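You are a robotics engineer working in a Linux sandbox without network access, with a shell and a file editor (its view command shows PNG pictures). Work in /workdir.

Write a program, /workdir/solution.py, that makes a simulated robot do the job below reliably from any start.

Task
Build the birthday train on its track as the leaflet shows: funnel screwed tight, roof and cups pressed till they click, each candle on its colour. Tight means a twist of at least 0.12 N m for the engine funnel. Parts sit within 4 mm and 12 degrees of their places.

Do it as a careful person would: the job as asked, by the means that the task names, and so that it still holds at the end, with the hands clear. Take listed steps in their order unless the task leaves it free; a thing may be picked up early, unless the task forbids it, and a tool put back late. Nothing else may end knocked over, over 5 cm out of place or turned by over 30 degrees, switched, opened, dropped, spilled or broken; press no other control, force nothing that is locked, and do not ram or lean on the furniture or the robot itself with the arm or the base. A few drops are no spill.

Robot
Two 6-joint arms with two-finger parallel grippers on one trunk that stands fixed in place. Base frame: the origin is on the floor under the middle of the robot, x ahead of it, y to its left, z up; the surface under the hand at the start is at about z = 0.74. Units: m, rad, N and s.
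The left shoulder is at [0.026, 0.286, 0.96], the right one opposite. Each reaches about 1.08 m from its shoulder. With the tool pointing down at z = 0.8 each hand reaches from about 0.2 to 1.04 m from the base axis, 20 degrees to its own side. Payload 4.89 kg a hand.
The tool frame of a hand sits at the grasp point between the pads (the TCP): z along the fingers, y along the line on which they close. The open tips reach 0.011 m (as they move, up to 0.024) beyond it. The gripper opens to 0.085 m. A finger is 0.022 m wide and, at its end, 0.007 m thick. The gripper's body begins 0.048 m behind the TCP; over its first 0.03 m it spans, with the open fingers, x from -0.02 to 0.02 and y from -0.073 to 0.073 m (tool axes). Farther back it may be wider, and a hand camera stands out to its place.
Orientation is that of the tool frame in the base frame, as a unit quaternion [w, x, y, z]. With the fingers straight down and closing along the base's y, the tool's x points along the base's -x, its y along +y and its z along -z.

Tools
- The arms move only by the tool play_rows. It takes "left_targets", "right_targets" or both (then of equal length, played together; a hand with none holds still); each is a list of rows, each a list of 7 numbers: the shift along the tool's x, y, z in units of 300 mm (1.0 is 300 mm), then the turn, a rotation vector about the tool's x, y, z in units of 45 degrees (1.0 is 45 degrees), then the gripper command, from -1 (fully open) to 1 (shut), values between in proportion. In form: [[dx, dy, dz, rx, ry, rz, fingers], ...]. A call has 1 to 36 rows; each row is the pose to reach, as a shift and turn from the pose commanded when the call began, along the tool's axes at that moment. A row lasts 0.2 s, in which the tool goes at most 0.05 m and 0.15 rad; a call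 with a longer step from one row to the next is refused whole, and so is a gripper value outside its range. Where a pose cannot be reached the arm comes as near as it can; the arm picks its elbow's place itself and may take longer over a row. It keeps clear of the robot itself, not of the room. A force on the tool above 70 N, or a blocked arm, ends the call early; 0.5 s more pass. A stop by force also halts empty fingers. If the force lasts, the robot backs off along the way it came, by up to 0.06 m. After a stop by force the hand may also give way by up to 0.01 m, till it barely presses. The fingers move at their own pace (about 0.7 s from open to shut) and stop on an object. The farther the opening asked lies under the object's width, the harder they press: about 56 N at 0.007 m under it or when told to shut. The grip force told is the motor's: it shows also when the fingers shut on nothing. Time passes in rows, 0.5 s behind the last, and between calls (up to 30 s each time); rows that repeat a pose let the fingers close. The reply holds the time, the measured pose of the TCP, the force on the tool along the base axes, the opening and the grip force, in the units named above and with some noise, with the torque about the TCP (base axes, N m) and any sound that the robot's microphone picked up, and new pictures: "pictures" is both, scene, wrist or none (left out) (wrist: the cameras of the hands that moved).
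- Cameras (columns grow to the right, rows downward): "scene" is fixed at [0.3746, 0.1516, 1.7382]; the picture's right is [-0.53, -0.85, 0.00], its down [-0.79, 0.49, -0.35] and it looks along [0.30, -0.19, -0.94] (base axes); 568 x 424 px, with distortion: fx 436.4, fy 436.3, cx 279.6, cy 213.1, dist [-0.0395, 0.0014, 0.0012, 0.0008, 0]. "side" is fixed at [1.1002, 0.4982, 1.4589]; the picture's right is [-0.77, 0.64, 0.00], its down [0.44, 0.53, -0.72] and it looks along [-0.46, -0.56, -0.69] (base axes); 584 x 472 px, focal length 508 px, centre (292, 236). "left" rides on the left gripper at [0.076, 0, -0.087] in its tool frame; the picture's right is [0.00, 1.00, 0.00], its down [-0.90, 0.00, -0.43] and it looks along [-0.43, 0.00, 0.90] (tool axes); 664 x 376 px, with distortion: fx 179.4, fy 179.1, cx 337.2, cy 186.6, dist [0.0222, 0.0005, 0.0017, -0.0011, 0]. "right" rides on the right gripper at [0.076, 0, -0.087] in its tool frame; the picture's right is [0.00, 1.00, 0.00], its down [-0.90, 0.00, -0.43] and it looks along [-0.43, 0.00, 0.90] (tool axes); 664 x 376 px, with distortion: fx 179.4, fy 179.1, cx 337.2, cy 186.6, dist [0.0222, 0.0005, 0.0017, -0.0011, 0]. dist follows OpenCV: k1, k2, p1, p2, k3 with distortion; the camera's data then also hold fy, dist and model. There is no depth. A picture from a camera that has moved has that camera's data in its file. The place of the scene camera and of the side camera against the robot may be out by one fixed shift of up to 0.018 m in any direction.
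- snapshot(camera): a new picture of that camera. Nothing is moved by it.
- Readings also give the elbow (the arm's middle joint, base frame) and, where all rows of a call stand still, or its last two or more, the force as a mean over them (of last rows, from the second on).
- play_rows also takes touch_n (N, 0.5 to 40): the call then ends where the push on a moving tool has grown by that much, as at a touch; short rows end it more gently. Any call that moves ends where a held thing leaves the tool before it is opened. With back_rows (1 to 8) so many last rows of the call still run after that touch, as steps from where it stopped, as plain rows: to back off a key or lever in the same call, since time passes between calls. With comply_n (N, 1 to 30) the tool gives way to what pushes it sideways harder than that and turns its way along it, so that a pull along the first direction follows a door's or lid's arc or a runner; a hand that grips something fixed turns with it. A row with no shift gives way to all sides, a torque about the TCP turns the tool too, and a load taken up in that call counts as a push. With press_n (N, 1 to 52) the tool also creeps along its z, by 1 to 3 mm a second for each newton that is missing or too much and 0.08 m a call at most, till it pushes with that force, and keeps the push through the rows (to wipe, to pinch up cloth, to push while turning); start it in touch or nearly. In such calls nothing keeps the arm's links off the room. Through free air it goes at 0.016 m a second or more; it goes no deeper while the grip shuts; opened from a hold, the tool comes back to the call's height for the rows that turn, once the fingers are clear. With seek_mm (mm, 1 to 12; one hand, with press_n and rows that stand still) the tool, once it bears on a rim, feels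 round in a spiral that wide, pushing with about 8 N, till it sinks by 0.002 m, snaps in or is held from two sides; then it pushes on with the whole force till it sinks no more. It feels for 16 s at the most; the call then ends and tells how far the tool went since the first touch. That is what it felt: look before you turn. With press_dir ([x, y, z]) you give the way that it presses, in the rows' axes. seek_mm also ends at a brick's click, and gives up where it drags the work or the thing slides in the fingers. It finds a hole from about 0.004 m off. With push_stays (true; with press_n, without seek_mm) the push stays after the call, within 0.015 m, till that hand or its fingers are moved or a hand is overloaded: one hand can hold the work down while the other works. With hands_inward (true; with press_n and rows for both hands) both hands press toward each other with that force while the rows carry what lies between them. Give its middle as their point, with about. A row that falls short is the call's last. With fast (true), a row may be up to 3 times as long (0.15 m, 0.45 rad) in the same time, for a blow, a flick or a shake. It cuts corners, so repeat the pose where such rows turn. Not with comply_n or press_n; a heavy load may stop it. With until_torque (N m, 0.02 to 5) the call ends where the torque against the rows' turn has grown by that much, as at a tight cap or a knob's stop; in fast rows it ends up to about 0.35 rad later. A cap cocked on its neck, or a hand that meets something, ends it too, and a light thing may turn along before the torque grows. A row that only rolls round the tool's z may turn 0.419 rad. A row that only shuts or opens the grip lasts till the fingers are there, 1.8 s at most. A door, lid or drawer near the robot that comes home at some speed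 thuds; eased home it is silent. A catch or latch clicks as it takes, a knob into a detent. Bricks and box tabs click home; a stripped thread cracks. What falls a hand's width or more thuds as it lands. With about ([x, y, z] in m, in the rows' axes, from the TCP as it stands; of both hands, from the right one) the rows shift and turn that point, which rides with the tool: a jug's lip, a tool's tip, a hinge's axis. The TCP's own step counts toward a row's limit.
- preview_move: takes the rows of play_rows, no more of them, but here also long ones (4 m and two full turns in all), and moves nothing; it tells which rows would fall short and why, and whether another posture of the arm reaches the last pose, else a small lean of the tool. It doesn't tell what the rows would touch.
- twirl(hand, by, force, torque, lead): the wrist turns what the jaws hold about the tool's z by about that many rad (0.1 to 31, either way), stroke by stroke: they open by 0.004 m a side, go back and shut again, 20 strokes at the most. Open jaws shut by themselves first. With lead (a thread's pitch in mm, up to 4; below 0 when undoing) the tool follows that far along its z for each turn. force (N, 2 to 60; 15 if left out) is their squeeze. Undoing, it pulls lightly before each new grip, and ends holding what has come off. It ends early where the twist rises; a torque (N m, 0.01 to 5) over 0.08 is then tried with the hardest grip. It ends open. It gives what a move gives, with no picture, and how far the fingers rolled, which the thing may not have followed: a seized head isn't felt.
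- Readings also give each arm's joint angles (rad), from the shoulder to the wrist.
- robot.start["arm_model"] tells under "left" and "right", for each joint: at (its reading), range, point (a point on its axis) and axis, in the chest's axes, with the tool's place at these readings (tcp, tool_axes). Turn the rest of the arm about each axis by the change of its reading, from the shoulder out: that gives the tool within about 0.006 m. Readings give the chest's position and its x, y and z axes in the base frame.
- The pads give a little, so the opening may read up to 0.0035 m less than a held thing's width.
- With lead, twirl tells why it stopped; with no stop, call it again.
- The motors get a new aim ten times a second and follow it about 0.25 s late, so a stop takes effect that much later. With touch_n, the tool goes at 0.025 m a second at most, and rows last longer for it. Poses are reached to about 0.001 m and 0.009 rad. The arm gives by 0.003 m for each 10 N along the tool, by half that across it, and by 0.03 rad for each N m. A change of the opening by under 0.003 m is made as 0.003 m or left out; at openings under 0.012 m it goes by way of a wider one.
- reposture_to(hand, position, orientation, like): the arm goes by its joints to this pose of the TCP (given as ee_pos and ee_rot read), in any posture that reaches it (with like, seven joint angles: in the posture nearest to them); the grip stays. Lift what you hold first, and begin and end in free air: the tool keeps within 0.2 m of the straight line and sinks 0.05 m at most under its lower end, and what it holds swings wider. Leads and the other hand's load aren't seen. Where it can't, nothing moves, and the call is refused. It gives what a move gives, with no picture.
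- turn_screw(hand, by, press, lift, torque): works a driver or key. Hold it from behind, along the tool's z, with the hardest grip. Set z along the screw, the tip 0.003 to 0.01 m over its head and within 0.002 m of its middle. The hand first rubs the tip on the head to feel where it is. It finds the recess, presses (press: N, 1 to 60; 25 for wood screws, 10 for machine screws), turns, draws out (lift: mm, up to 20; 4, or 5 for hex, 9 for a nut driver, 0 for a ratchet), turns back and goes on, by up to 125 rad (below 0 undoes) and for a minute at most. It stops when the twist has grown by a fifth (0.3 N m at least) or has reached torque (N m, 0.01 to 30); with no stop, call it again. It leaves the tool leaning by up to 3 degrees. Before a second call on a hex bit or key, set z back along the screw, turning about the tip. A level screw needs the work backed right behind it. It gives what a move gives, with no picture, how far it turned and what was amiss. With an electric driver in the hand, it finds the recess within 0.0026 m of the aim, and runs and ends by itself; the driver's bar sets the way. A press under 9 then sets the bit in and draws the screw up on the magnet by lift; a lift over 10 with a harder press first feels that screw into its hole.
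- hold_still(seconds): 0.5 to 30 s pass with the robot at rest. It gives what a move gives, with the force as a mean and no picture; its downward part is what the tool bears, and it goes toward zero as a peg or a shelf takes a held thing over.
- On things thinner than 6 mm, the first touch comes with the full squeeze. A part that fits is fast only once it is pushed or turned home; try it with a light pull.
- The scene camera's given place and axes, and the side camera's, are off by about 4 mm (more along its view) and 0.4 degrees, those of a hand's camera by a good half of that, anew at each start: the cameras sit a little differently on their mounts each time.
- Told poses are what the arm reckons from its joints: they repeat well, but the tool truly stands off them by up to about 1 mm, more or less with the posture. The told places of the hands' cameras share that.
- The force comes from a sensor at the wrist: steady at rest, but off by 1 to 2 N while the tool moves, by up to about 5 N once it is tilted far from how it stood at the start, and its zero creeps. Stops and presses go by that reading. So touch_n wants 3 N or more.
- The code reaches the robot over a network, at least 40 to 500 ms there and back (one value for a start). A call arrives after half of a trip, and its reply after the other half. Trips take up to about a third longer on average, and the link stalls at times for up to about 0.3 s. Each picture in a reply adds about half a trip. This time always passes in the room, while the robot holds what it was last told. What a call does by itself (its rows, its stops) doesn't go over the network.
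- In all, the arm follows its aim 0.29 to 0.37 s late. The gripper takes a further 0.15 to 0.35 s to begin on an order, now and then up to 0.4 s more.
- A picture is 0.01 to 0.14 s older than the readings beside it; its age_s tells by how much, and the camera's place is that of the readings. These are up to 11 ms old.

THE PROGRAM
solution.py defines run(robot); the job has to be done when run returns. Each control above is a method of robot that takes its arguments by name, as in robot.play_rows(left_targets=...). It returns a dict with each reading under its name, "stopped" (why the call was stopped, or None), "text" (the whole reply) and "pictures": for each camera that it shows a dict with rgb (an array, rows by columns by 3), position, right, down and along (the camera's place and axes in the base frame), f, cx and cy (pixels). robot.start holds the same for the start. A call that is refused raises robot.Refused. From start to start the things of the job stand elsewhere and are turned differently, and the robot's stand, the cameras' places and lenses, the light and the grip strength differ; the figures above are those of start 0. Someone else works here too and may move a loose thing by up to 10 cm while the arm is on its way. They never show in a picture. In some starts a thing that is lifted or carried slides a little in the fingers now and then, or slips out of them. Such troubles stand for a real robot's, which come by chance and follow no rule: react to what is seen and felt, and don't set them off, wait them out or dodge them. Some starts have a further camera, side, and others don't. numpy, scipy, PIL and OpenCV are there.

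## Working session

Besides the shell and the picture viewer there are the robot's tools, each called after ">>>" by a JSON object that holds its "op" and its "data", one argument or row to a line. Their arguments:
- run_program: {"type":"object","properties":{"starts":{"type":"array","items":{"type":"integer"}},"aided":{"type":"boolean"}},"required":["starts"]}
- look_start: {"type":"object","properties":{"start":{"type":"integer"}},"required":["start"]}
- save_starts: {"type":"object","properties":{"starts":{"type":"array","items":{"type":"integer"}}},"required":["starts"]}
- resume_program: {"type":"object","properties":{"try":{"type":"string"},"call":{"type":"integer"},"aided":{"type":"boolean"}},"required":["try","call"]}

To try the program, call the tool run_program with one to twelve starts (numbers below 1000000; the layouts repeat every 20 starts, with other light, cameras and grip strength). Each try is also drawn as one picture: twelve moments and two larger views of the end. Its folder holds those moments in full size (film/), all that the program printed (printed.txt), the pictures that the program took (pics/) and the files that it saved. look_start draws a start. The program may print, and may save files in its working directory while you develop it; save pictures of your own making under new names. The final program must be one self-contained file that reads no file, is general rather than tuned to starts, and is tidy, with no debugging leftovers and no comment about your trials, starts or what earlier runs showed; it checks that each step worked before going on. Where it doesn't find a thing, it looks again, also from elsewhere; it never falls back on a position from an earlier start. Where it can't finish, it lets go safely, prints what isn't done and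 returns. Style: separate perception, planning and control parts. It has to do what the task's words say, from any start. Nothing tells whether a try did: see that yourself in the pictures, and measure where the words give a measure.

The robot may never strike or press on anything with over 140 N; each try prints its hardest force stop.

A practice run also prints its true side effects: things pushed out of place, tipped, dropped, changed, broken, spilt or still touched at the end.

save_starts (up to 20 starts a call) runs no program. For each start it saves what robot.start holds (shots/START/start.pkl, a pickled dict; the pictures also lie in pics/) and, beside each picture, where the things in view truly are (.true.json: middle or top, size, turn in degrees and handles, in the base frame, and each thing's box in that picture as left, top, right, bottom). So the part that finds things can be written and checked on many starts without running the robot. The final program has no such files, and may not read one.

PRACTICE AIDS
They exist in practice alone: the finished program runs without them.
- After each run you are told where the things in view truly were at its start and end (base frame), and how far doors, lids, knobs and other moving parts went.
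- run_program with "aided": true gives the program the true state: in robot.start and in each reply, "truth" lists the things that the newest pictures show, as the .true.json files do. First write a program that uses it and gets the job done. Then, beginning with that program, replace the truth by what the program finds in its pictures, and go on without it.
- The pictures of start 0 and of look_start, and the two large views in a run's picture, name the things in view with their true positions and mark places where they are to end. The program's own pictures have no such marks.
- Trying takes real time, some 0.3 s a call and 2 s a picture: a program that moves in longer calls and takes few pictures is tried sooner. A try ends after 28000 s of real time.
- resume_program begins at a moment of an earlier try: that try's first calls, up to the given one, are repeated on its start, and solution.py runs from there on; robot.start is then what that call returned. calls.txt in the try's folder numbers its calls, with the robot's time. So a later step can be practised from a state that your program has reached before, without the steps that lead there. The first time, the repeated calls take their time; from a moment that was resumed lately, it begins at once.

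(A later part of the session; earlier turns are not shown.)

View /workdir/view/scene0.png

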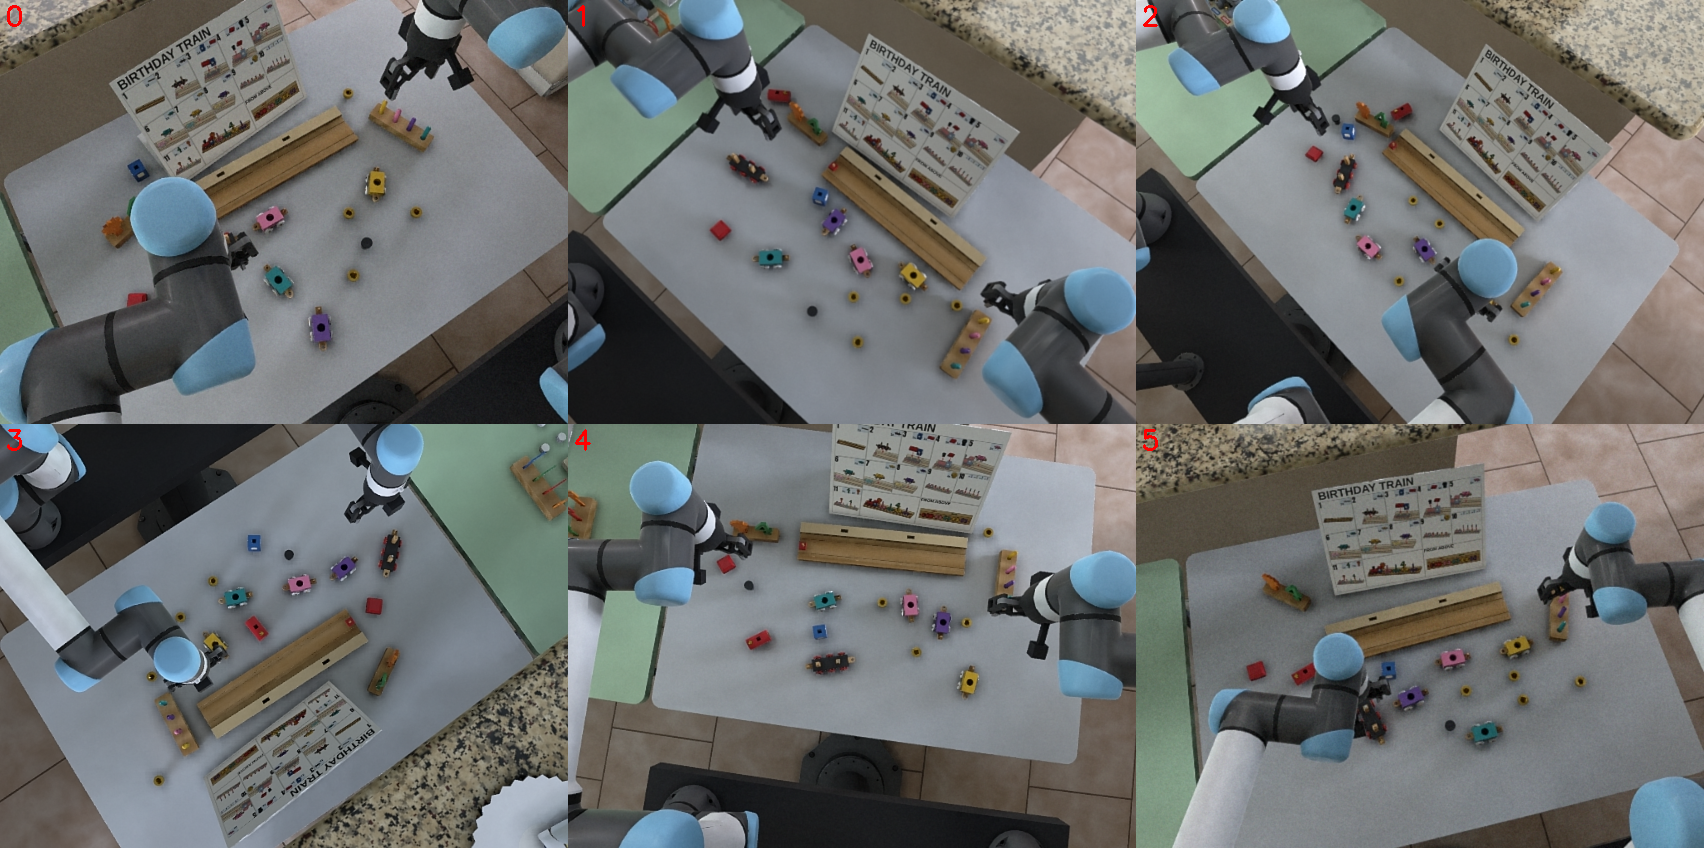

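View /workdir/view/scene1.png

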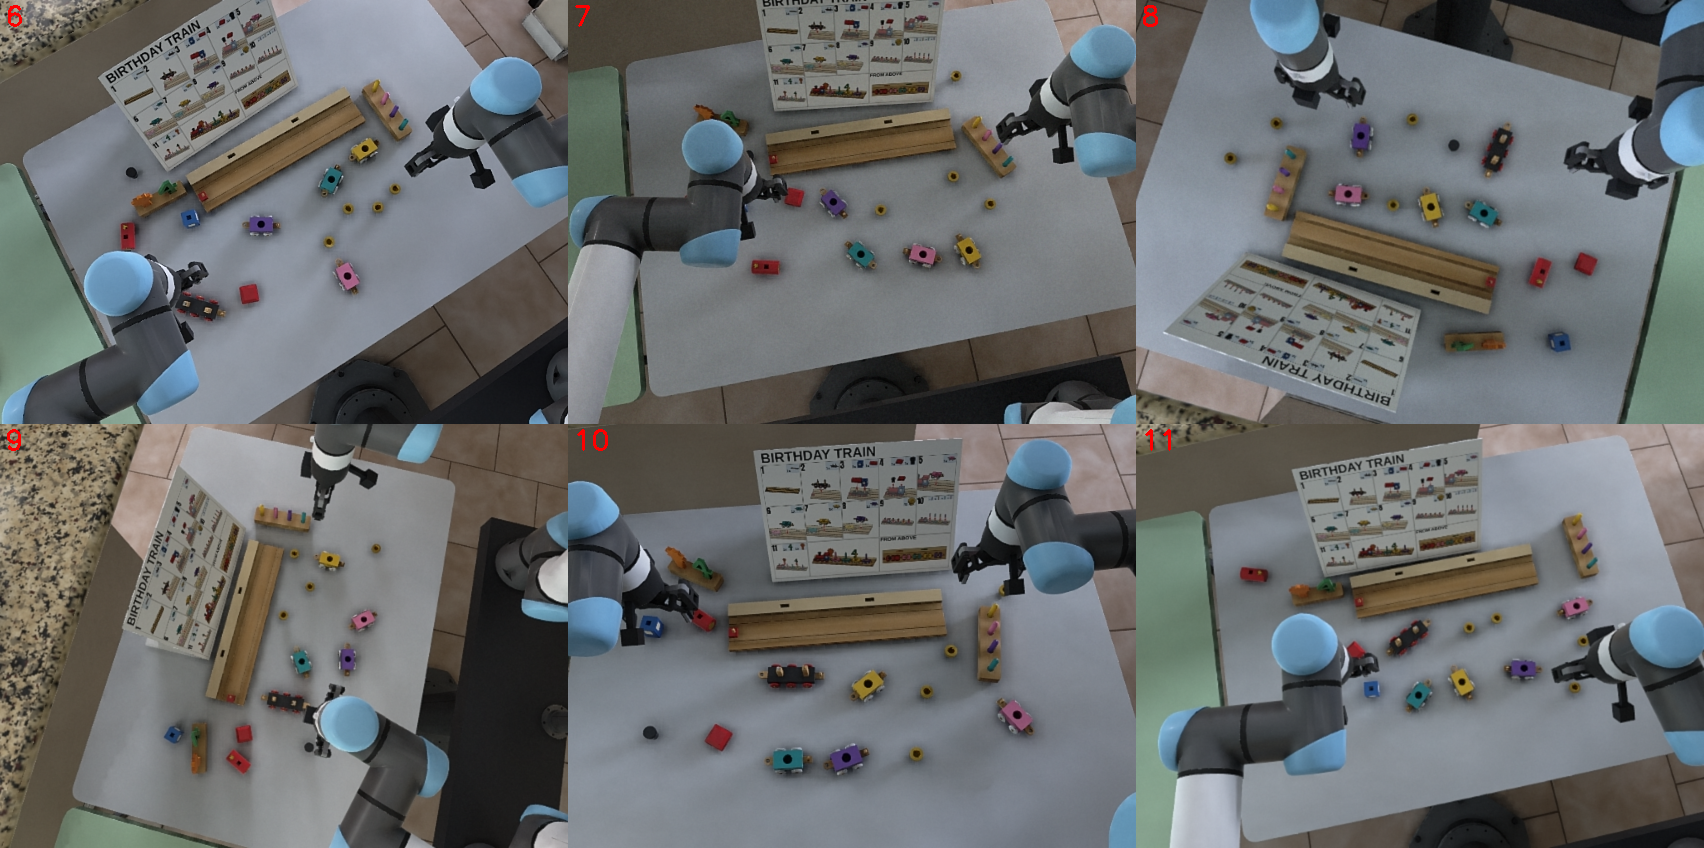

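View /workdir/view/scene2.png

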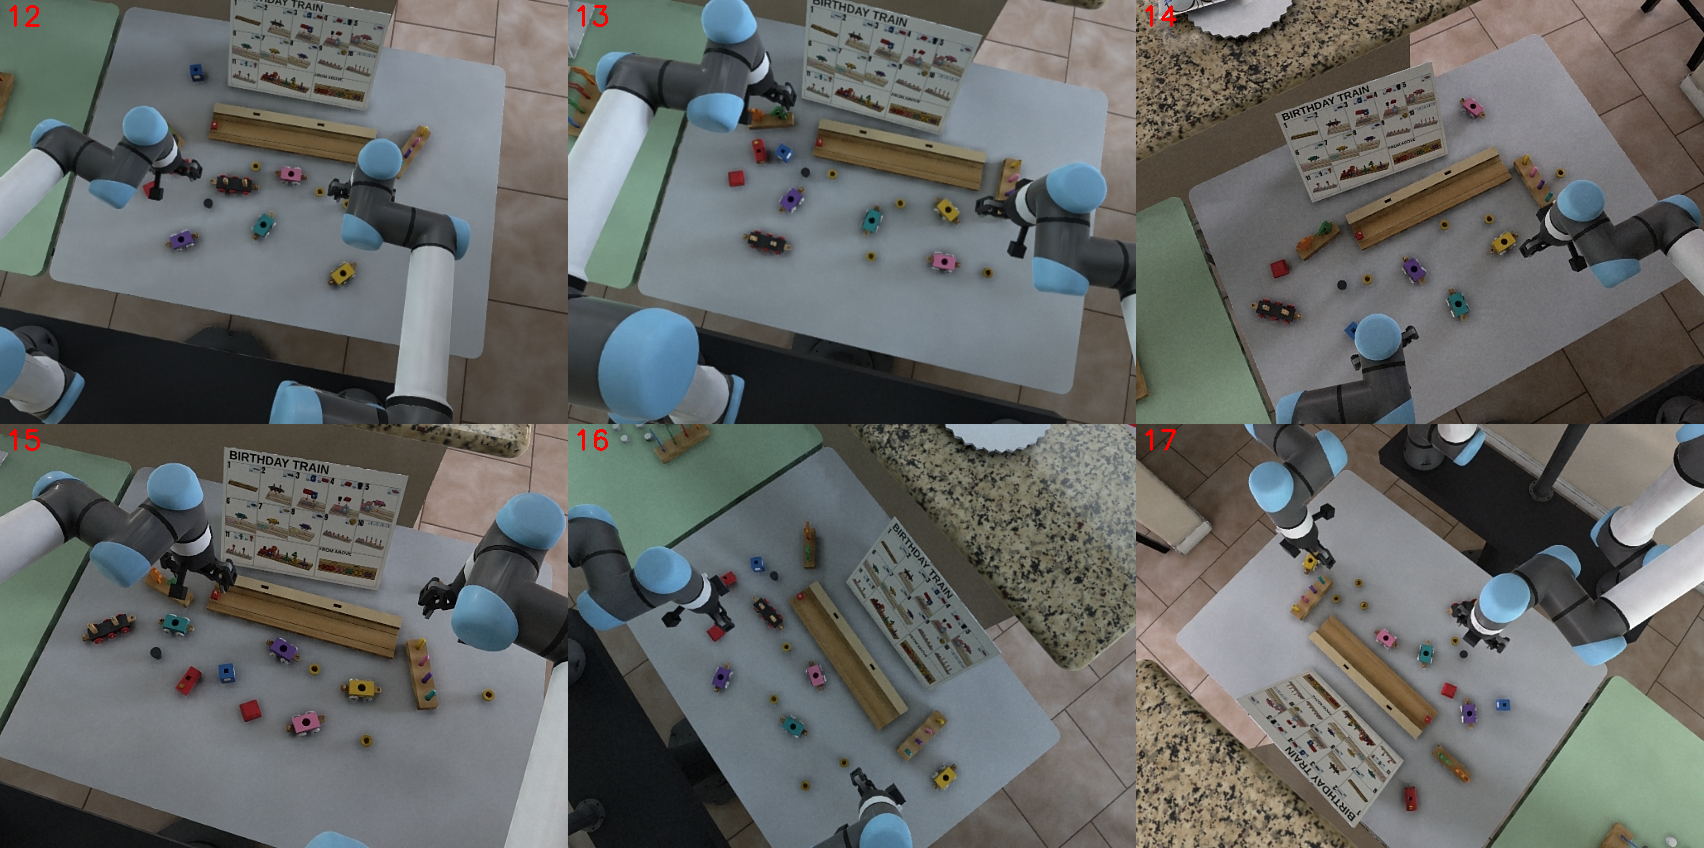

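```bash
cd /workdir; cat > dev/truth.py <<'E'
import json,glob
def truth(s):
    out={}
    for f in sorted(glob.glob(f'/workdir/shots/{s}/pics/*.true.json')):
        for t in json.load(open(f))['things']:
            out[(t['name'],tuple(t['centre']))]=t
    return list(out.values())
if __name__=='__main__':
    import collections
    by=collections.defaultdict(list)
    for s in range(20):
        for t in truth(s): by[t['name']].append((s,t))
    for n,l in by.items():
        print(n,len(l),set(tuple(t['size']) for s,t in l),set(tuple(t['foot_top_z']) for s,t in l), set(k for s,t in l for k in t))
        print('   ',' '.join(f"{s}:({t['centre'][0]:.2f},{t['centre'][1]:.2f},{t['yaw']:.0f})" for s,t in l))
E
python3 dev/truth.py
```

```text
train track 20 {(0.478, 0.108, 0.038)} {(0.74, 0.778)} {'name', 'tilt', 'foot_top_z', 'box', 'centre', 'size', 'yaw'}
    0:(0.80,-0.08,-90) 1:(0.75,-0.06,-92) 2:(0.75,-0.13,-90) 3:(0.77,-0.08,-91) 4:(0.84,0.02,-88) 5:(0.79,-0.08,-87) 6:(0.90,-0.13,-90) 7:(0.79,-0.08,-91) 8:(0.85,0.03,-90) 9:(0.80,-0.08,-90) 10:(0.75,0.02,-90) 11:(0.85,-0.03,-90) 12:(0.80,-0.13,-90) 13:(0.75,-0.01,-89) 14:(0.89,-0.16,-91) 15:(0.75,-0.13,-90) 16:(0.76,-0.06,-91) 17:(0.79,-0.03,-92) 18:(0.79,-0.13,-89) 19:(0.80,-0.03,-90)
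engine chassis 20 {(0.138, 0.047, 0.068)} {(0.74, 0.808)} {'name', 'tilt', 'foot_top_z', 'box', 'centre', 'size', 'yaw'}
    0:(0.68,0.13,-94) 1:(0.58,0.35,98) 2:(0.56,0.14,28) 3:(0.66,0.35,133) 4:(0.50,0.12,106) 5:(0.56,0.09,-166) 6:(0.65,0.24,-137) 7:(0.70,0.36,117) 8:(0.53,0.19,-6) 9:(0.63,0.12,3) 10:(0.62,0.12,-95) 11:(0.72,0.09,117) 12:(0.61,0.00,-86) 13:(0.42,0.29,89) 14:(0.79,0.36,-130) 15:(0.57,0.32,131) 16:(0.64,0.19,-83) 17:(0.41,0.06,143) 18:(0.63,0.22,153) 19:(0.42,0.25,-2)
engine boiler 20 {(0.064, 0.033, 0.037)} {(0.74, 0.777)} {'name', 'tilt', 'foot_top_z', 'box', 'centre', 'size', 'yaw'}
    0:(0.65,0.27,8) 1:(0.81,0.44,-57) 2:(0.84,0.17,166) 3:(0.63,-0.07,5) 4:(0.54,0.33,124) 5:(0.71,0.23,110) 6:(0.89,0.30,-25) 7:(0.51,0.20,78) 8:(0.78,0.35,-6) 9:(0.72,0.30,-26) 10:(0.77,0.32,52) 11:(0.96,0.45,-108) 12:(0.64,0.17,-65) 13:(0.67,0.38,28) 14:(0.56,0.18,-106) 15:(0.50,0.08,165) 16:(0.59,0.36,174) 17:(0.99,0.31,46) 18:(0.49,0.28,69) 19:(0.72,0.34,-152)
engine cab 20 {(0.034, 0.034, 0.04)} {(0.74, 0.78)} {'name', 'tilt', 'foot_top_z', 'box', 'centre', 'size', 'yaw'}
    0:(0.95,0.20,92) 1:(0.65,0.14,-67) 2:(0.67,0.23,-53) 3:(0.43,0.05,146) 4:(0.58,0.16,-73) 5:(0.67,0.02,-7) 6:(0.84,0.15,166) 7:(0.67,0.25,-79) 8:(0.91,0.43,26) 9:(0.90,0.28,75) 10:(0.76,0.43,-11) 11:(0.60,0.20,-96) 12:(0.94,0.18,-162) 13:(0.68,0.31,71) 14:(0.65,0.19,108) 15:(0.54,-0.00,114) 16:(0.70,0.34,152) 17:(0.59,0.35,-141) 18:(0.98,0.19,161) 19:(0.83,0.44,59)
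train wagon 80 {(0.094, 0.047, 0.028)} {(0.74, 0.768)} {'name', 'tilt', 'foot_top_z', 'box', 'centre', 'size', 'yaw'}
    0:(0.67,-0.01,-90) 0:(0.54,0.05,8) 0:(0.61,-0.28,-38) 0:(0.40,0.02,-27) 1:(0.58,-0.06,66) 1:(0.44,0.12,-47) 1:(0.64,-0.18,-95) 1:(0.62,0.07,1) 2:(0.45,-0.08,-88) 2:(0.50,0.03,-162) 2:(0.56,-0.41,-67) 2:(0.56,-0.20,79) 3:(0.60,0.09,70) 3:(0.53,-0.07,70) 3:(0.61,-0.19,10) 3:(0.63,0.22,96) 4:(0.69,-0.08,-167) 4:(0.67,0.16,-67) 4:(0.50,-0.26,-9) 4:(0.65,-0.17,-180) 5:(0.67,-0.14,-89) 5:(0.47,-0.17,-89) 5:(0.67,-0.31,-83) 5:(0.59,-0.02,-79) 6:(0.53,-0.11,177) 6:(0.75,-0.20,-58) 6:(0.78,-0.32,-88) 6:(0.74,0.01,-122) 7:(0.47,-0.17,64) 7:(0.50,-0.03,38) 7:(0.46,-0.28,18) 7:(0.64,0.01,-149) 8:(0.73,-0.11,-79) 8:(0.68,0.20,76) 8:(0.70,0.08,31) 8:(0.59,-0.12,10) 9:(0.47,-0.16,-138) 9:(0.61,0.00,124) 9:(0.60,-0.32,178) 9:(0.49,-0.04,102) 10:(0.50,-0.33,34) 10:(0.45,0.13,-91) 10:(0.59,-0.04,-55) 10:(0.44,0.02,-75) 11:(0.71,-0.34,97) 11:(0.57,0.09,132) 11:(0.58,-0.02,-164) 11:(0.58,-0.17,76) 12:(0.67,-0.15,-87) 12:(0.51,-0.10,156) 12:(0.42,-0.34,136) 12:(0.43,0.11,-59) 13:(0.48,-0.19,-89) 13:(0.55,0.03,-10) 13:(0.62,-0.17,-126) 13:(0.55,0.25,-29) 14:(1.08,-0.41,21) 14:(0.58,-0.08,-4) 14:(0.68,-0.27,-84) 14:(0.72,-0.02,10) 15:(0.48,-0.21,122) 15:(0.63,0.16,91) 15:(0.59,-0.31,102) 15:(0.64,-0.11,74) 16:(0.65,-0.05,-105) 16:(0.51,-0.14,-66) 16:(0.78,-0.51,6) 16:(0.42,0.11,-148) 17:(0.67,-0.07,-85) 17:(0.62,0.06,28) 17:(0.63,-0.46,18) 17:(0.68,0.28,-135) 18:(0.50,0.10,-60) 18:(0.50,-0.13,66) 18:(0.47,-0.02,162) 18:(0.67,-0.12,64) 19:(0.61,-0.07,-66) 19:(0.53,-0.06,-87) 19:(0.43,-0.12,42) 19:(0.48,0.10,165)
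birthday candle 80 {(0.012, 0.012, 0.07)} {(0.745, 0.815)} {'name', 'tilt', 'foot_top_z', 'box', 'centre', 'size', 'yaw'}
    0:(0.73,-0.43,-69) 0:(0.65,-0.46,-69) 0:(0.77,-0.41,-69) 0:(0.69,-0.44,-69) 1:(0.61,-0.38,-86) 1:(0.53,-0.39,-86) 1:(0.65,-0.38,-86) 1:(0.57,-0.38,-86) 2:(0.71,-0.50,-91) 2:(0.63,-0.50,-91) 2:(0.76,-0.50,-91) 2:(0.67,-0.50,-91) 3:(0.75,-0.39,-94) 3:(0.67,-0.39,-94) 3:(0.79,-0.40,-94) 3:(0.71,-0.39,-94) 4:(0.82,-0.34,-91) 4:(0.74,-0.34,-91) 4:(0.86,-0.34,-91) 4:(0.78,-0.34,-91) 5:(0.76,-0.46,-111) 5:(0.68,-0.43,-111) 5:(0.80,-0.48,-111) 5:(0.72,-0.45,-111) 6:(0.86,-0.43,-90) 6:(0.78,-0.43,-90) 6:(0.90,-0.43,-90) 6:(0.82,-0.43,-90) 7:(0.73,-0.39,-67) 7:(0.66,-0.43,-67) 7:(0.77,-0.38,-67) 7:(0.70,-0.41,-67) 8:(0.76,-0.26,-91) 8:(0.68,-0.26,-91) 8:(0.80,-0.26,-91) 8:(0.72,-0.26,-91) 9:(0.79,-0.41,-87) 9:(0.71,-0.42,-87) 9:(0.83,-0.41,-87) 9:(0.75,-0.42,-87) 10:(0.68,-0.31,-101) 10:(0.60,-0.30,-101) 10:(0.72,-0.32,-101) 10:(0.64,-0.31,-101) 11:(0.89,-0.41,-88) 11:(0.81,-0.41,-88) 11:(0.93,-0.41,-88) 11:(0.85,-0.41,-88) 12:(0.82,-0.48,-116) 12:(0.75,-0.45,-116) 12:(0.86,-0.50,-116) 12:(0.78,-0.46,-116) 13:(0.74,-0.33,-92) 13:(0.66,-0.32,-92) 13:(0.79,-0.33,-92) 13:(0.70,-0.33,-92) 14:(0.81,-0.45,-91) 14:(0.73,-0.45,-91) 14:(0.85,-0.45,-91) 14:(0.77,-0.45,-91) 15:(0.69,-0.44,-70) 15:(0.61,-0.47,-70) 15:(0.73,-0.42,-70) 15:(0.65,-0.45,-70) 16:(0.82,-0.38,-83) 16:(0.74,-0.39,-83) 16:(0.86,-0.37,-83) 16:(0.78,-0.38,-83) 17:(0.74,-0.36,-87) 17:(0.66,-0.37,-87) 17:(0.79,-0.36,-87) 17:(0.70,-0.36,-87) 18:(0.80,-0.42,-88) 18:(0.71,-0.43,-88) 18:(0.84,-0.42,-88) 18:(0.76,-0.42,-88) 19:(0.83,-0.37,-96) 19:(0.74,-0.36,-96) 19:(0.87,-0.38,-96) 19:(0.79,-0.37,-96)
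sun figure 20 {(0.049, 0.008, 0.092)} {(0.745, 0.837)} {'name', 'tilt', 'foot_top_z', 'box', 'centre', 'size', 'yaw'}
    0:(0.83,0.31,-74) 1:(0.79,0.34,-92) 2:(0.74,0.23,-76) 3:(0.90,0.17,-60) 4:(0.84,0.42,-88) 5:(0.97,0.27,-129) 6:(0.93,0.22,-92) 7:(0.92,0.29,-114) 8:(0.95,0.28,-71) 9:(0.82,0.33,-74) 10:(0.91,0.37,-119) 11:(0.88,0.33,-90) 12:(0.76,0.26,-127) 13:(0.76,0.40,-72) 14:(0.91,0.21,-77) 15:(0.73,0.25,-105) 16:(0.89,0.31,-126) 17:(0.83,0.37,-91) 18:(0.78,0.23,-92) 19:(0.82,0.32,-96)
number figure 20 {(0.048, 0.008, 0.092)} {(0.745, 0.837)} {'name', 'tilt', 'foot_top_z', 'box', 'centre', 'size', 'yaw'}
    0:(0.85,0.24,-74) 1:(0.78,0.28,-92) 2:(0.76,0.17,-76) 3:(0.94,0.12,-60) 4:(0.84,0.36,-88) 5:(0.93,0.22,-129) 6:(0.93,0.16,-92) 7:(0.89,0.23,-114) 8:(0.97,0.22,-71) 9:(0.84,0.26,-74) 10:(0.88,0.31,-119) 11:(0.88,0.26,-90) 12:(0.72,0.21,-127) 13:(0.78,0.34,-72) 14:(0.92,0.15,-77) 15:(0.71,0.19,-105) 16:(0.85,0.26,-126) 17:(0.83,0.31,-91) 18:(0.77,0.17,-92) 19:(0.81,0.26,-96)
engine funnel 20 {(0.026, 0.026, 0.029)} {(0.74, 0.769)} {'name', 'tilt', 'foot_top_z', 'box', 'centre', 'size', 'yaw'}
    0:(0.50,-0.17,-68) 1:(0.41,-0.05,77) 2:(0.67,0.29,-165) 3:(0.51,0.11,151) 4:(0.68,0.38,82) 5:(0.50,-0.09,99) 6:(1.03,0.22,-88) 7:(0.80,0.20,-90) 8:(0.55,0.09,78) 9:(0.54,0.22,-121) 10:(0.52,0.41,-121) 11:(0.66,0.30,34) 12:(0.55,0.06,8) 13:(0.64,0.23,-179) 14:(0.77,0.17,47) 15:(0.54,0.18,35) 16:(0.72,0.27,-25) 17:(0.55,0.15,-79) 18:(0.98,0.31,59) 19:(0.56,0.37,81)
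cab roof 20 {(0.042, 0.042, 0.015)} {(0.74, 0.755)} {'name', 'tilt', 'foot_top_z', 'box', 'centre', 'size', 'yaw'}
    0:(0.67,0.34,149) 1:(0.41,0.28,176) 2:(0.54,0.26,101) 3:(0.76,0.23,-131) 4:(0.74,0.46,-51) 5:(0.75,0.35,-172) 6:(0.61,0.12,-110) 7:(0.67,0.11,156) 8:(0.73,0.45,172) 9:(0.72,0.23,-66) 10:(0.50,0.28,-32) 11:(0.71,0.23,122) 12:(0.56,0.23,-143) 13:(0.58,0.42,-160) 14:(0.90,0.30,-97) 15:(0.47,-0.08,-55) 16:(0.48,0.24,93) 17:(0.67,0.19,18) 18:(0.86,0.25,-86) 19:(0.96,0.36,-72)
```

```bash
cd /workdir; cat > dev/base0.py <<'E'
import numpy as np, pickle, time
from scipy.spatial.transform import Rotation as Rot

def quat_R(q): return Rot.from_quat([q[1],q[2],q[3],q[0]]).as_matrix()
def Rz(a): return Rot.from_rotvec([0,0,a]).as_matrix()
DOWN=np.diag([-1.,1.,-1.])
def toolR(yaw,pitch=0.):
    # pitch>0: fingers point away from the camera side
    return Rz(yaw)@DOWN@Rot.from_rotvec([0,-pitch,0]).as_matrix()
CAM=np.array([0.076,0,-0.087])
class X:
    def __init__(s,robot):
        s.r=robot; s.last=robot.start; s.g={'left':-1,'right':-1}; s.n=0
        for h in s.g:
            gap=s.last[h+'_finger_gap']
            s.g[h]=1 if s.last[h+'_grasp_force']>5 else max(-1,1-2*gap/0.085)
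    def pose(s,h): return np.array(s.last[h+'_ee_pos']),quat_R(s.last[h+'_ee_rot'])
    def rows(s,h,p,R,step=0.045,astep=0.14,g=None):
        p0,R0=s.pose(h)
        d=R0.T@(np.array(p)-p0); rv=Rot.from_matrix(R0.T@R).as_rotvec()
        n=int(max(1,np.ceil(np.linalg.norm(d)/step),np.ceil(np.linalg.norm(rv)/astep)))
        g=s.g[h] if g is None else g; s.g[h]=g
        return [list(d*k/n/0.3)+list(rv*k/n/(np.pi/4))+[g] for k in range(1,n+1)]
    def play(s,h,rows,**kw):
        s.last=s.r.play_rows(**{h+'_targets':[[float(x) for x in r] for r in rows]},**kw)
        if s.last['stopped']: print('STOP',s.last['stopped'])
        return s.last
    def go(s,h,p,R,step=0.045,g=None,hold=1,**kw):
        while True:
            rows=s.rows(h,p,R,step,g=g)
            if len(rows)+hold<=36: break
            s.play(h,rows[:30])
        return s.play(h,rows+[rows[-1]]*hold,**kw)
    def grip(s,h,gap):
        s.g[h]=1-2*gap/0.085
        return s.play(h,[[0]*6+[s.g[h]]]*2)
    def snap(s,cam,name):
        r=s.r.snapshot(camera=cam); pic=r['pictures'][cam]
        pic=dict(pic); 
        for h in ('left','right'): pic[h+'_pose']=s.pose(h); pic[h+'_gap']=s.last[h+'_finger_gap']
        pickle.dump(pic,open(name+'.pkl','wb'))
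        return pic
    def look(s,h,target,yaw,pitch,dist,name,ang=0.0):
        R=toolR(yaw,pitch)
        a=np.radians(25.5)+ang
        d=R@np.array([-np.sin(a),0,np.cos(a)])
        p=np.array(target)-d*dist-R@CAM
        print(name,p.round(3))
        s.go(h,p,R)
        return s.snap(h,name)
E
cat > dev/e1.py <<'E'
def run(robot):
    x=X(robot); r=np.radians
    print(robot.start.keys())
    t0=time.time()
    x.go('right',[0.55,-0.5,1.1],toolR(0))
    print(x.last['text']); print(time.time()-t0)
    print(x.last.keys())
    x.go('left',[0.55,0.0,1.05],toolR(0))
    x.go('left',[0.72,-0.05,0.95],toolR(0,r(30)))
    x.snap('left','leaf0')
    print(x.last['text']); print(time.time()-t0)
    x.go('left',[0.6,0.1,1.0],toolR(0))
    for nm,p in [('chassis',[0.678,0.132,0.77]),('pink',[0.674,-0.013,0.76]),('teal',[0.537,0.048,0.76]),('boiler',[0.654,0.27,0.76]),('roof',[0.665,0.345,0.75])]:
        for k,yaw in enumerate([0,90,-90]):
            R=toolR(r(yaw))
            z=0.835 if nm in('chassis',) else 0.825
            x.go('left',np.array([p[0],p[1],z])-R@np.array([0.04,0,0]),R)
            x.snap('left',f'{nm}{k}')
    print(time.time()-t0)
E
cat dev/base0.py dev/e1.py > solution.py
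```

```text
(no output)
```

>>> {"op": "run_program", "data": {
  "starts": [0],
  "aided": true
}}

```text
start 0: the program ran to its end; ended at 67 s after 35 calls; force stops 0; side effects: none; picture: runs/002_start0/film.png
truly, at the start (base frame, m): train track middle [0.796, -0.083, 0.759], turned -90.0 degrees; engine chassis middle [0.678, 0.132, 0.774], turned -94.0 degrees; engine boiler middle [0.654, 0.27, 0.758], turned 8.0 degrees; engine cab middle [0.954, 0.198, 0.76], turned 92.0 degrees; train wagon middle [0.674, -0.013, 0.754], turned -90.0 degrees; birthday candle middle [0.732, -0.428, 0.78], turned -69.0 degrees; train wagon middle [0.537, 0.048, 0.754], turned 8.0 degrees; birthday candle middle [0.654, -0.458, 0.78], turned -69.0 degrees; train wagon middle [0.614, -0.282, 0.754], turned -38.0 degrees; birthday candle middle [0.772, -0.413, 0.78], turned -69.0 degrees; train wagon middle [0.4, 0.024, 0.754], turned -27.0 degrees; birthday candle middle [0.693, -0.443, 0.78], turned -69.0 degrees; sun figure middle [0.83, 0.306, 0.791], turned -74.0 degrees; number figure middle [0.849, 0.244, 0.791], turned -74.0 degrees; engine funnel middle [0.503, -0.171, 0.754], turned -68.0 degrees; cab roof middle [0.665, 0.345, 0.747], turned 149.0 degrees
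truly, at the end (base frame, m): train track middle [0.796, -0.083, 0.759], turned -90.0 degrees; engine chassis middle [0.678, 0.132, 0.774], turned -94.0 degrees; engine boiler middle [0.654, 0.27, 0.758], turned 8.0 degrees; engine cab middle [0.954, 0.198, 0.76], turned 92.0 degrees; train wagon middle [0.674, -0.013, 0.754], turned -90.0 degrees; birthday candle middle [0.732, -0.428, 0.78], turned -69.0 degrees; train wagon middle [0.537, 0.048, 0.754], turned 8.0 degrees; birthday candle middle [0.654, -0.458, 0.78], turned -69.0 degrees; train wagon middle [0.614, -0.282, 0.754], turned -38.0 degrees; birthday candle middle [0.772, -0.413, 0.78], turned -69.0 degrees; train wagon middle [0.4, 0.024, 0.754], turned -27.0 degrees; birthday candle middle [0.693, -0.443, 0.78], turned -69.0 degrees; sun figure middle [0.83, 0.306, 0.791], turned -74.0 degrees; number figure middle [0.849, 0.244, 0.791], turned -74.0 degrees; engine funnel middle [0.503, -0.171, 0.754], turned -68.0 degrees; cab roof middle [0.665, 0.345, 0.747], turned 149.0 degrees
dict_keys(['stopped', 'text', 't', 'left_ee_pos', 'left_ee_rot', 'left_force', 'left_wrist_torque', 'left_finger_gap', 'left_grasp_force', 'left_joint angles', 'left_elbow', 'right_ee_pos', 'right_ee_rot', 'right_force', 'right_wrist_torque', 'right_finger_gap', 'right_grasp_force', 'right_joint angles', 'right_elbow', 'chest position', 'chest axes', 'truth', 'pictures', 'arm_model'])
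t: 2.1
left_ee_pos: [0.5364, 0.1622, 1.0708]
left_ee_rot: [0.0, 0.0, 1.0, 0.0]
left_force: [0.2, 0.3, 0.2]
left_wrist_torque: [-0.05, 0.02, 0.0]
left_finger_gap: 0.0851
left_grasp_force: 0.0
left_joint angles: [0.246, 0.093, 0.0, 1.66, 1.752, 1.571, 0.246]
left_elbow: [0.0959, 0.404, 1.3828]
right_ee_pos: [0.5498, -0.5, 1.0998]
right_ee_rot: [0.0, -0.001, 1.0, 0.0]
right_force: [-0.3, -0.3, 0.0]
right_wrist_torque: [0.05, -0.04, -0.02]
right_finger_gap: 0.0851
right_grasp_force: 0.1
right_joint angles: [-0.436, -0.028, 0.0, 1.709, 1.681, 1.569, -0.436]
right_elbow: [0.052, -0.409, 1.3851]
right joints allow a turn about the tool's z of: [3.491, -2.618]
chest position: [0.0002, 0.0001, 0.9599]
chest axes: [[1.0, -0.0001, 0.0], [0.0001, 1.0, 0.0], [0.0, 0.0, 1.0]]
1.4195847511291504
dict_keys(['stopped', 'text', 't', 'left_ee_pos', 'left_ee_rot', 'left_force', 'left_wrist_torque', 'left_finger_gap', 'left_grasp_force', 'left_joint angles', 'left_elbow', 'right_ee_pos', 'right_ee_rot', 'right_force', 'right_wrist_torque', 'right_finger_gap', 'right_grasp_force', 'right_joint angles', 'right_elbow', "right joints allow a turn about the tool's z of", 'chest position', 'chest axes', 'truth', 'pictures'])
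t: 5.9
left_ee_pos: [0.7192, -0.0496, 0.9505]
left_ee_rot: [0.258, -0.001, 0.966, 0.003]
left_force: [-1.1, 0.5, -0.5]
left_wrist_torque: [-0.06, -0.15, -0.04]
left_finger_gap: 0.0851
left_grasp_force: 0.1
left_joint angles: [0.531, 0.668, 0.0, 1.372, 2.499, 1.829, 0.469]
left_elbow: [0.2839, 0.281, 1.293]
right_ee_pos: [0.5495, -0.5001, 1.1001]
right_ee_rot: [0.0, -0.001, 1.0, 0.0]
right_force: [-0.1, -1.0, 0.3]
right_wrist_torque: [0.16, 0.0, -0.01]
right_finger_gap: 0.0851
right_grasp_force: 0.0
right_joint angles: [-0.436, -0.028, 0.0, 1.707, 1.679, 1.571, -0.436]
right_elbow: [0.052, -0.409, 1.3851]
left joints allow a turn about the tool's z of: [3.491, -2.443]
chest position: [0.0002, 0.0001, 0.9599]
chest axes: [[1.0, 0.0, 0.0], [0.0, 1.0, 0.0], [0.0, 0.0, 1.0]]
4.695955753326416
49.47478461265564
```

```bash
cd /workdir; ls runs/002_start0 runs/002_start0/pics | head -80; cat runs/002_start0/calls.txt | head -20; ls
```

```text
runs/002_start0:
boiler0.pkl
boiler1.pkl
boiler2.pkl
calls.txt
chassis0.pkl
chassis1.pkl
chassis2.pkl
film
film.png
leaf0.pkl
pics
pink0.pkl
pink1.pkl
pink2.pkl
printed.txt
roof0.pkl
roof1.pkl
roof2.pkl
solution.py
teal0.pkl
teal1.pkl
teal2.pkl

runs/002_start0/pics:
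000_left.json
000_left.png
000_right.json
000_right.png
000_scene.json
000_scene.png
000_side.json
000_side.png
005_left.json
005_left.png
008_left.json
008_left.png
011_left.json
011_left.png
014_left.json
014_left.png
016_left.json
016_left.png
019_left.json
019_left.png
022_left.json
022_left.png
024_left.json
024_left.png
027_left.json
027_left.png
029_left.json
029_left.png
032_left.json
032_left.png
034_left.json
034_left.png
037_left.json
037_left.png
039_left.json
039_left.png
042_left.json
042_left.png
044_left.json
044_left.png
1 2.1 s play_rows
2 3.9 s play_rows
3 5.9 s play_rows
4 6.0 s snapshot
5 8.1 s play_rows
6 10.0 s play_rows
7 10.2 s snapshot
8 13.6 s play_rows
9 13.7 s snapshot
10 19.4 s play_rows
11 19.5 s snapshot
12 22.9 s play_rows
13 23.0 s snapshot
14 26.5 s play_rows
15 26.6 s snapshot
16 32.2 s play_rows
17 32.4 s snapshot
18 35.8 s play_rows
19 35.9 s snapshot
20 39.4 s play_rows
dev
pics
runs
shots
solution.py
start0
view
```

```bash
cd /workdir; cat > dev/show.py <<'E'
import sys,pickle,cv2,numpy as np
# show.py out scale crop(x0,y0,x1,y1 or -) cols files...
out=sys.argv[1]; s=float(sys.argv[2]); crop=sys.argv[3]; cols=int(sys.argv[4])
ims=[]
for f in sys.argv[5:]:
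    im=pickle.load(open(f,'rb'))['rgb'][...,::-1] if f.endswith('pkl') else cv2.imread(f)
    if crop!='-':
        x0,y0,x1,y1=map(int,crop.split(',')); im=im[y0:y1,x0:x1]
    im=cv2.resize(np.ascontiguousarray(im),None,fx=s,fy=s,interpolation=cv2.INTER_CUBIC)
    cv2.putText(im,f.split('/')[-1][:-4],(3,14),0,0.5,(0,0,255),1)
    ims.append(im)
while len(ims)%cols: ims.append(np.zeros_like(ims[0]))
cv2.imwrite(out,np.vstack([np.hstack(ims[i:i+cols]) for i in range(0,len(ims),cols)]))
E
R=runs/002_start0; python3 dev/show.py view/a.png 2.4 - 1 $R/leaf0.pkl;  python3 dev/show.py view/b.png 2.2 217,30,457,270 3 $R/chassis?.pkl $R/pink?.pkl;  python3 dev/show.py view/c.png 2.2 217,30,457,270 3 $R/boiler?.pkl $R/roof?.pkl
```

```text
(no output)
```

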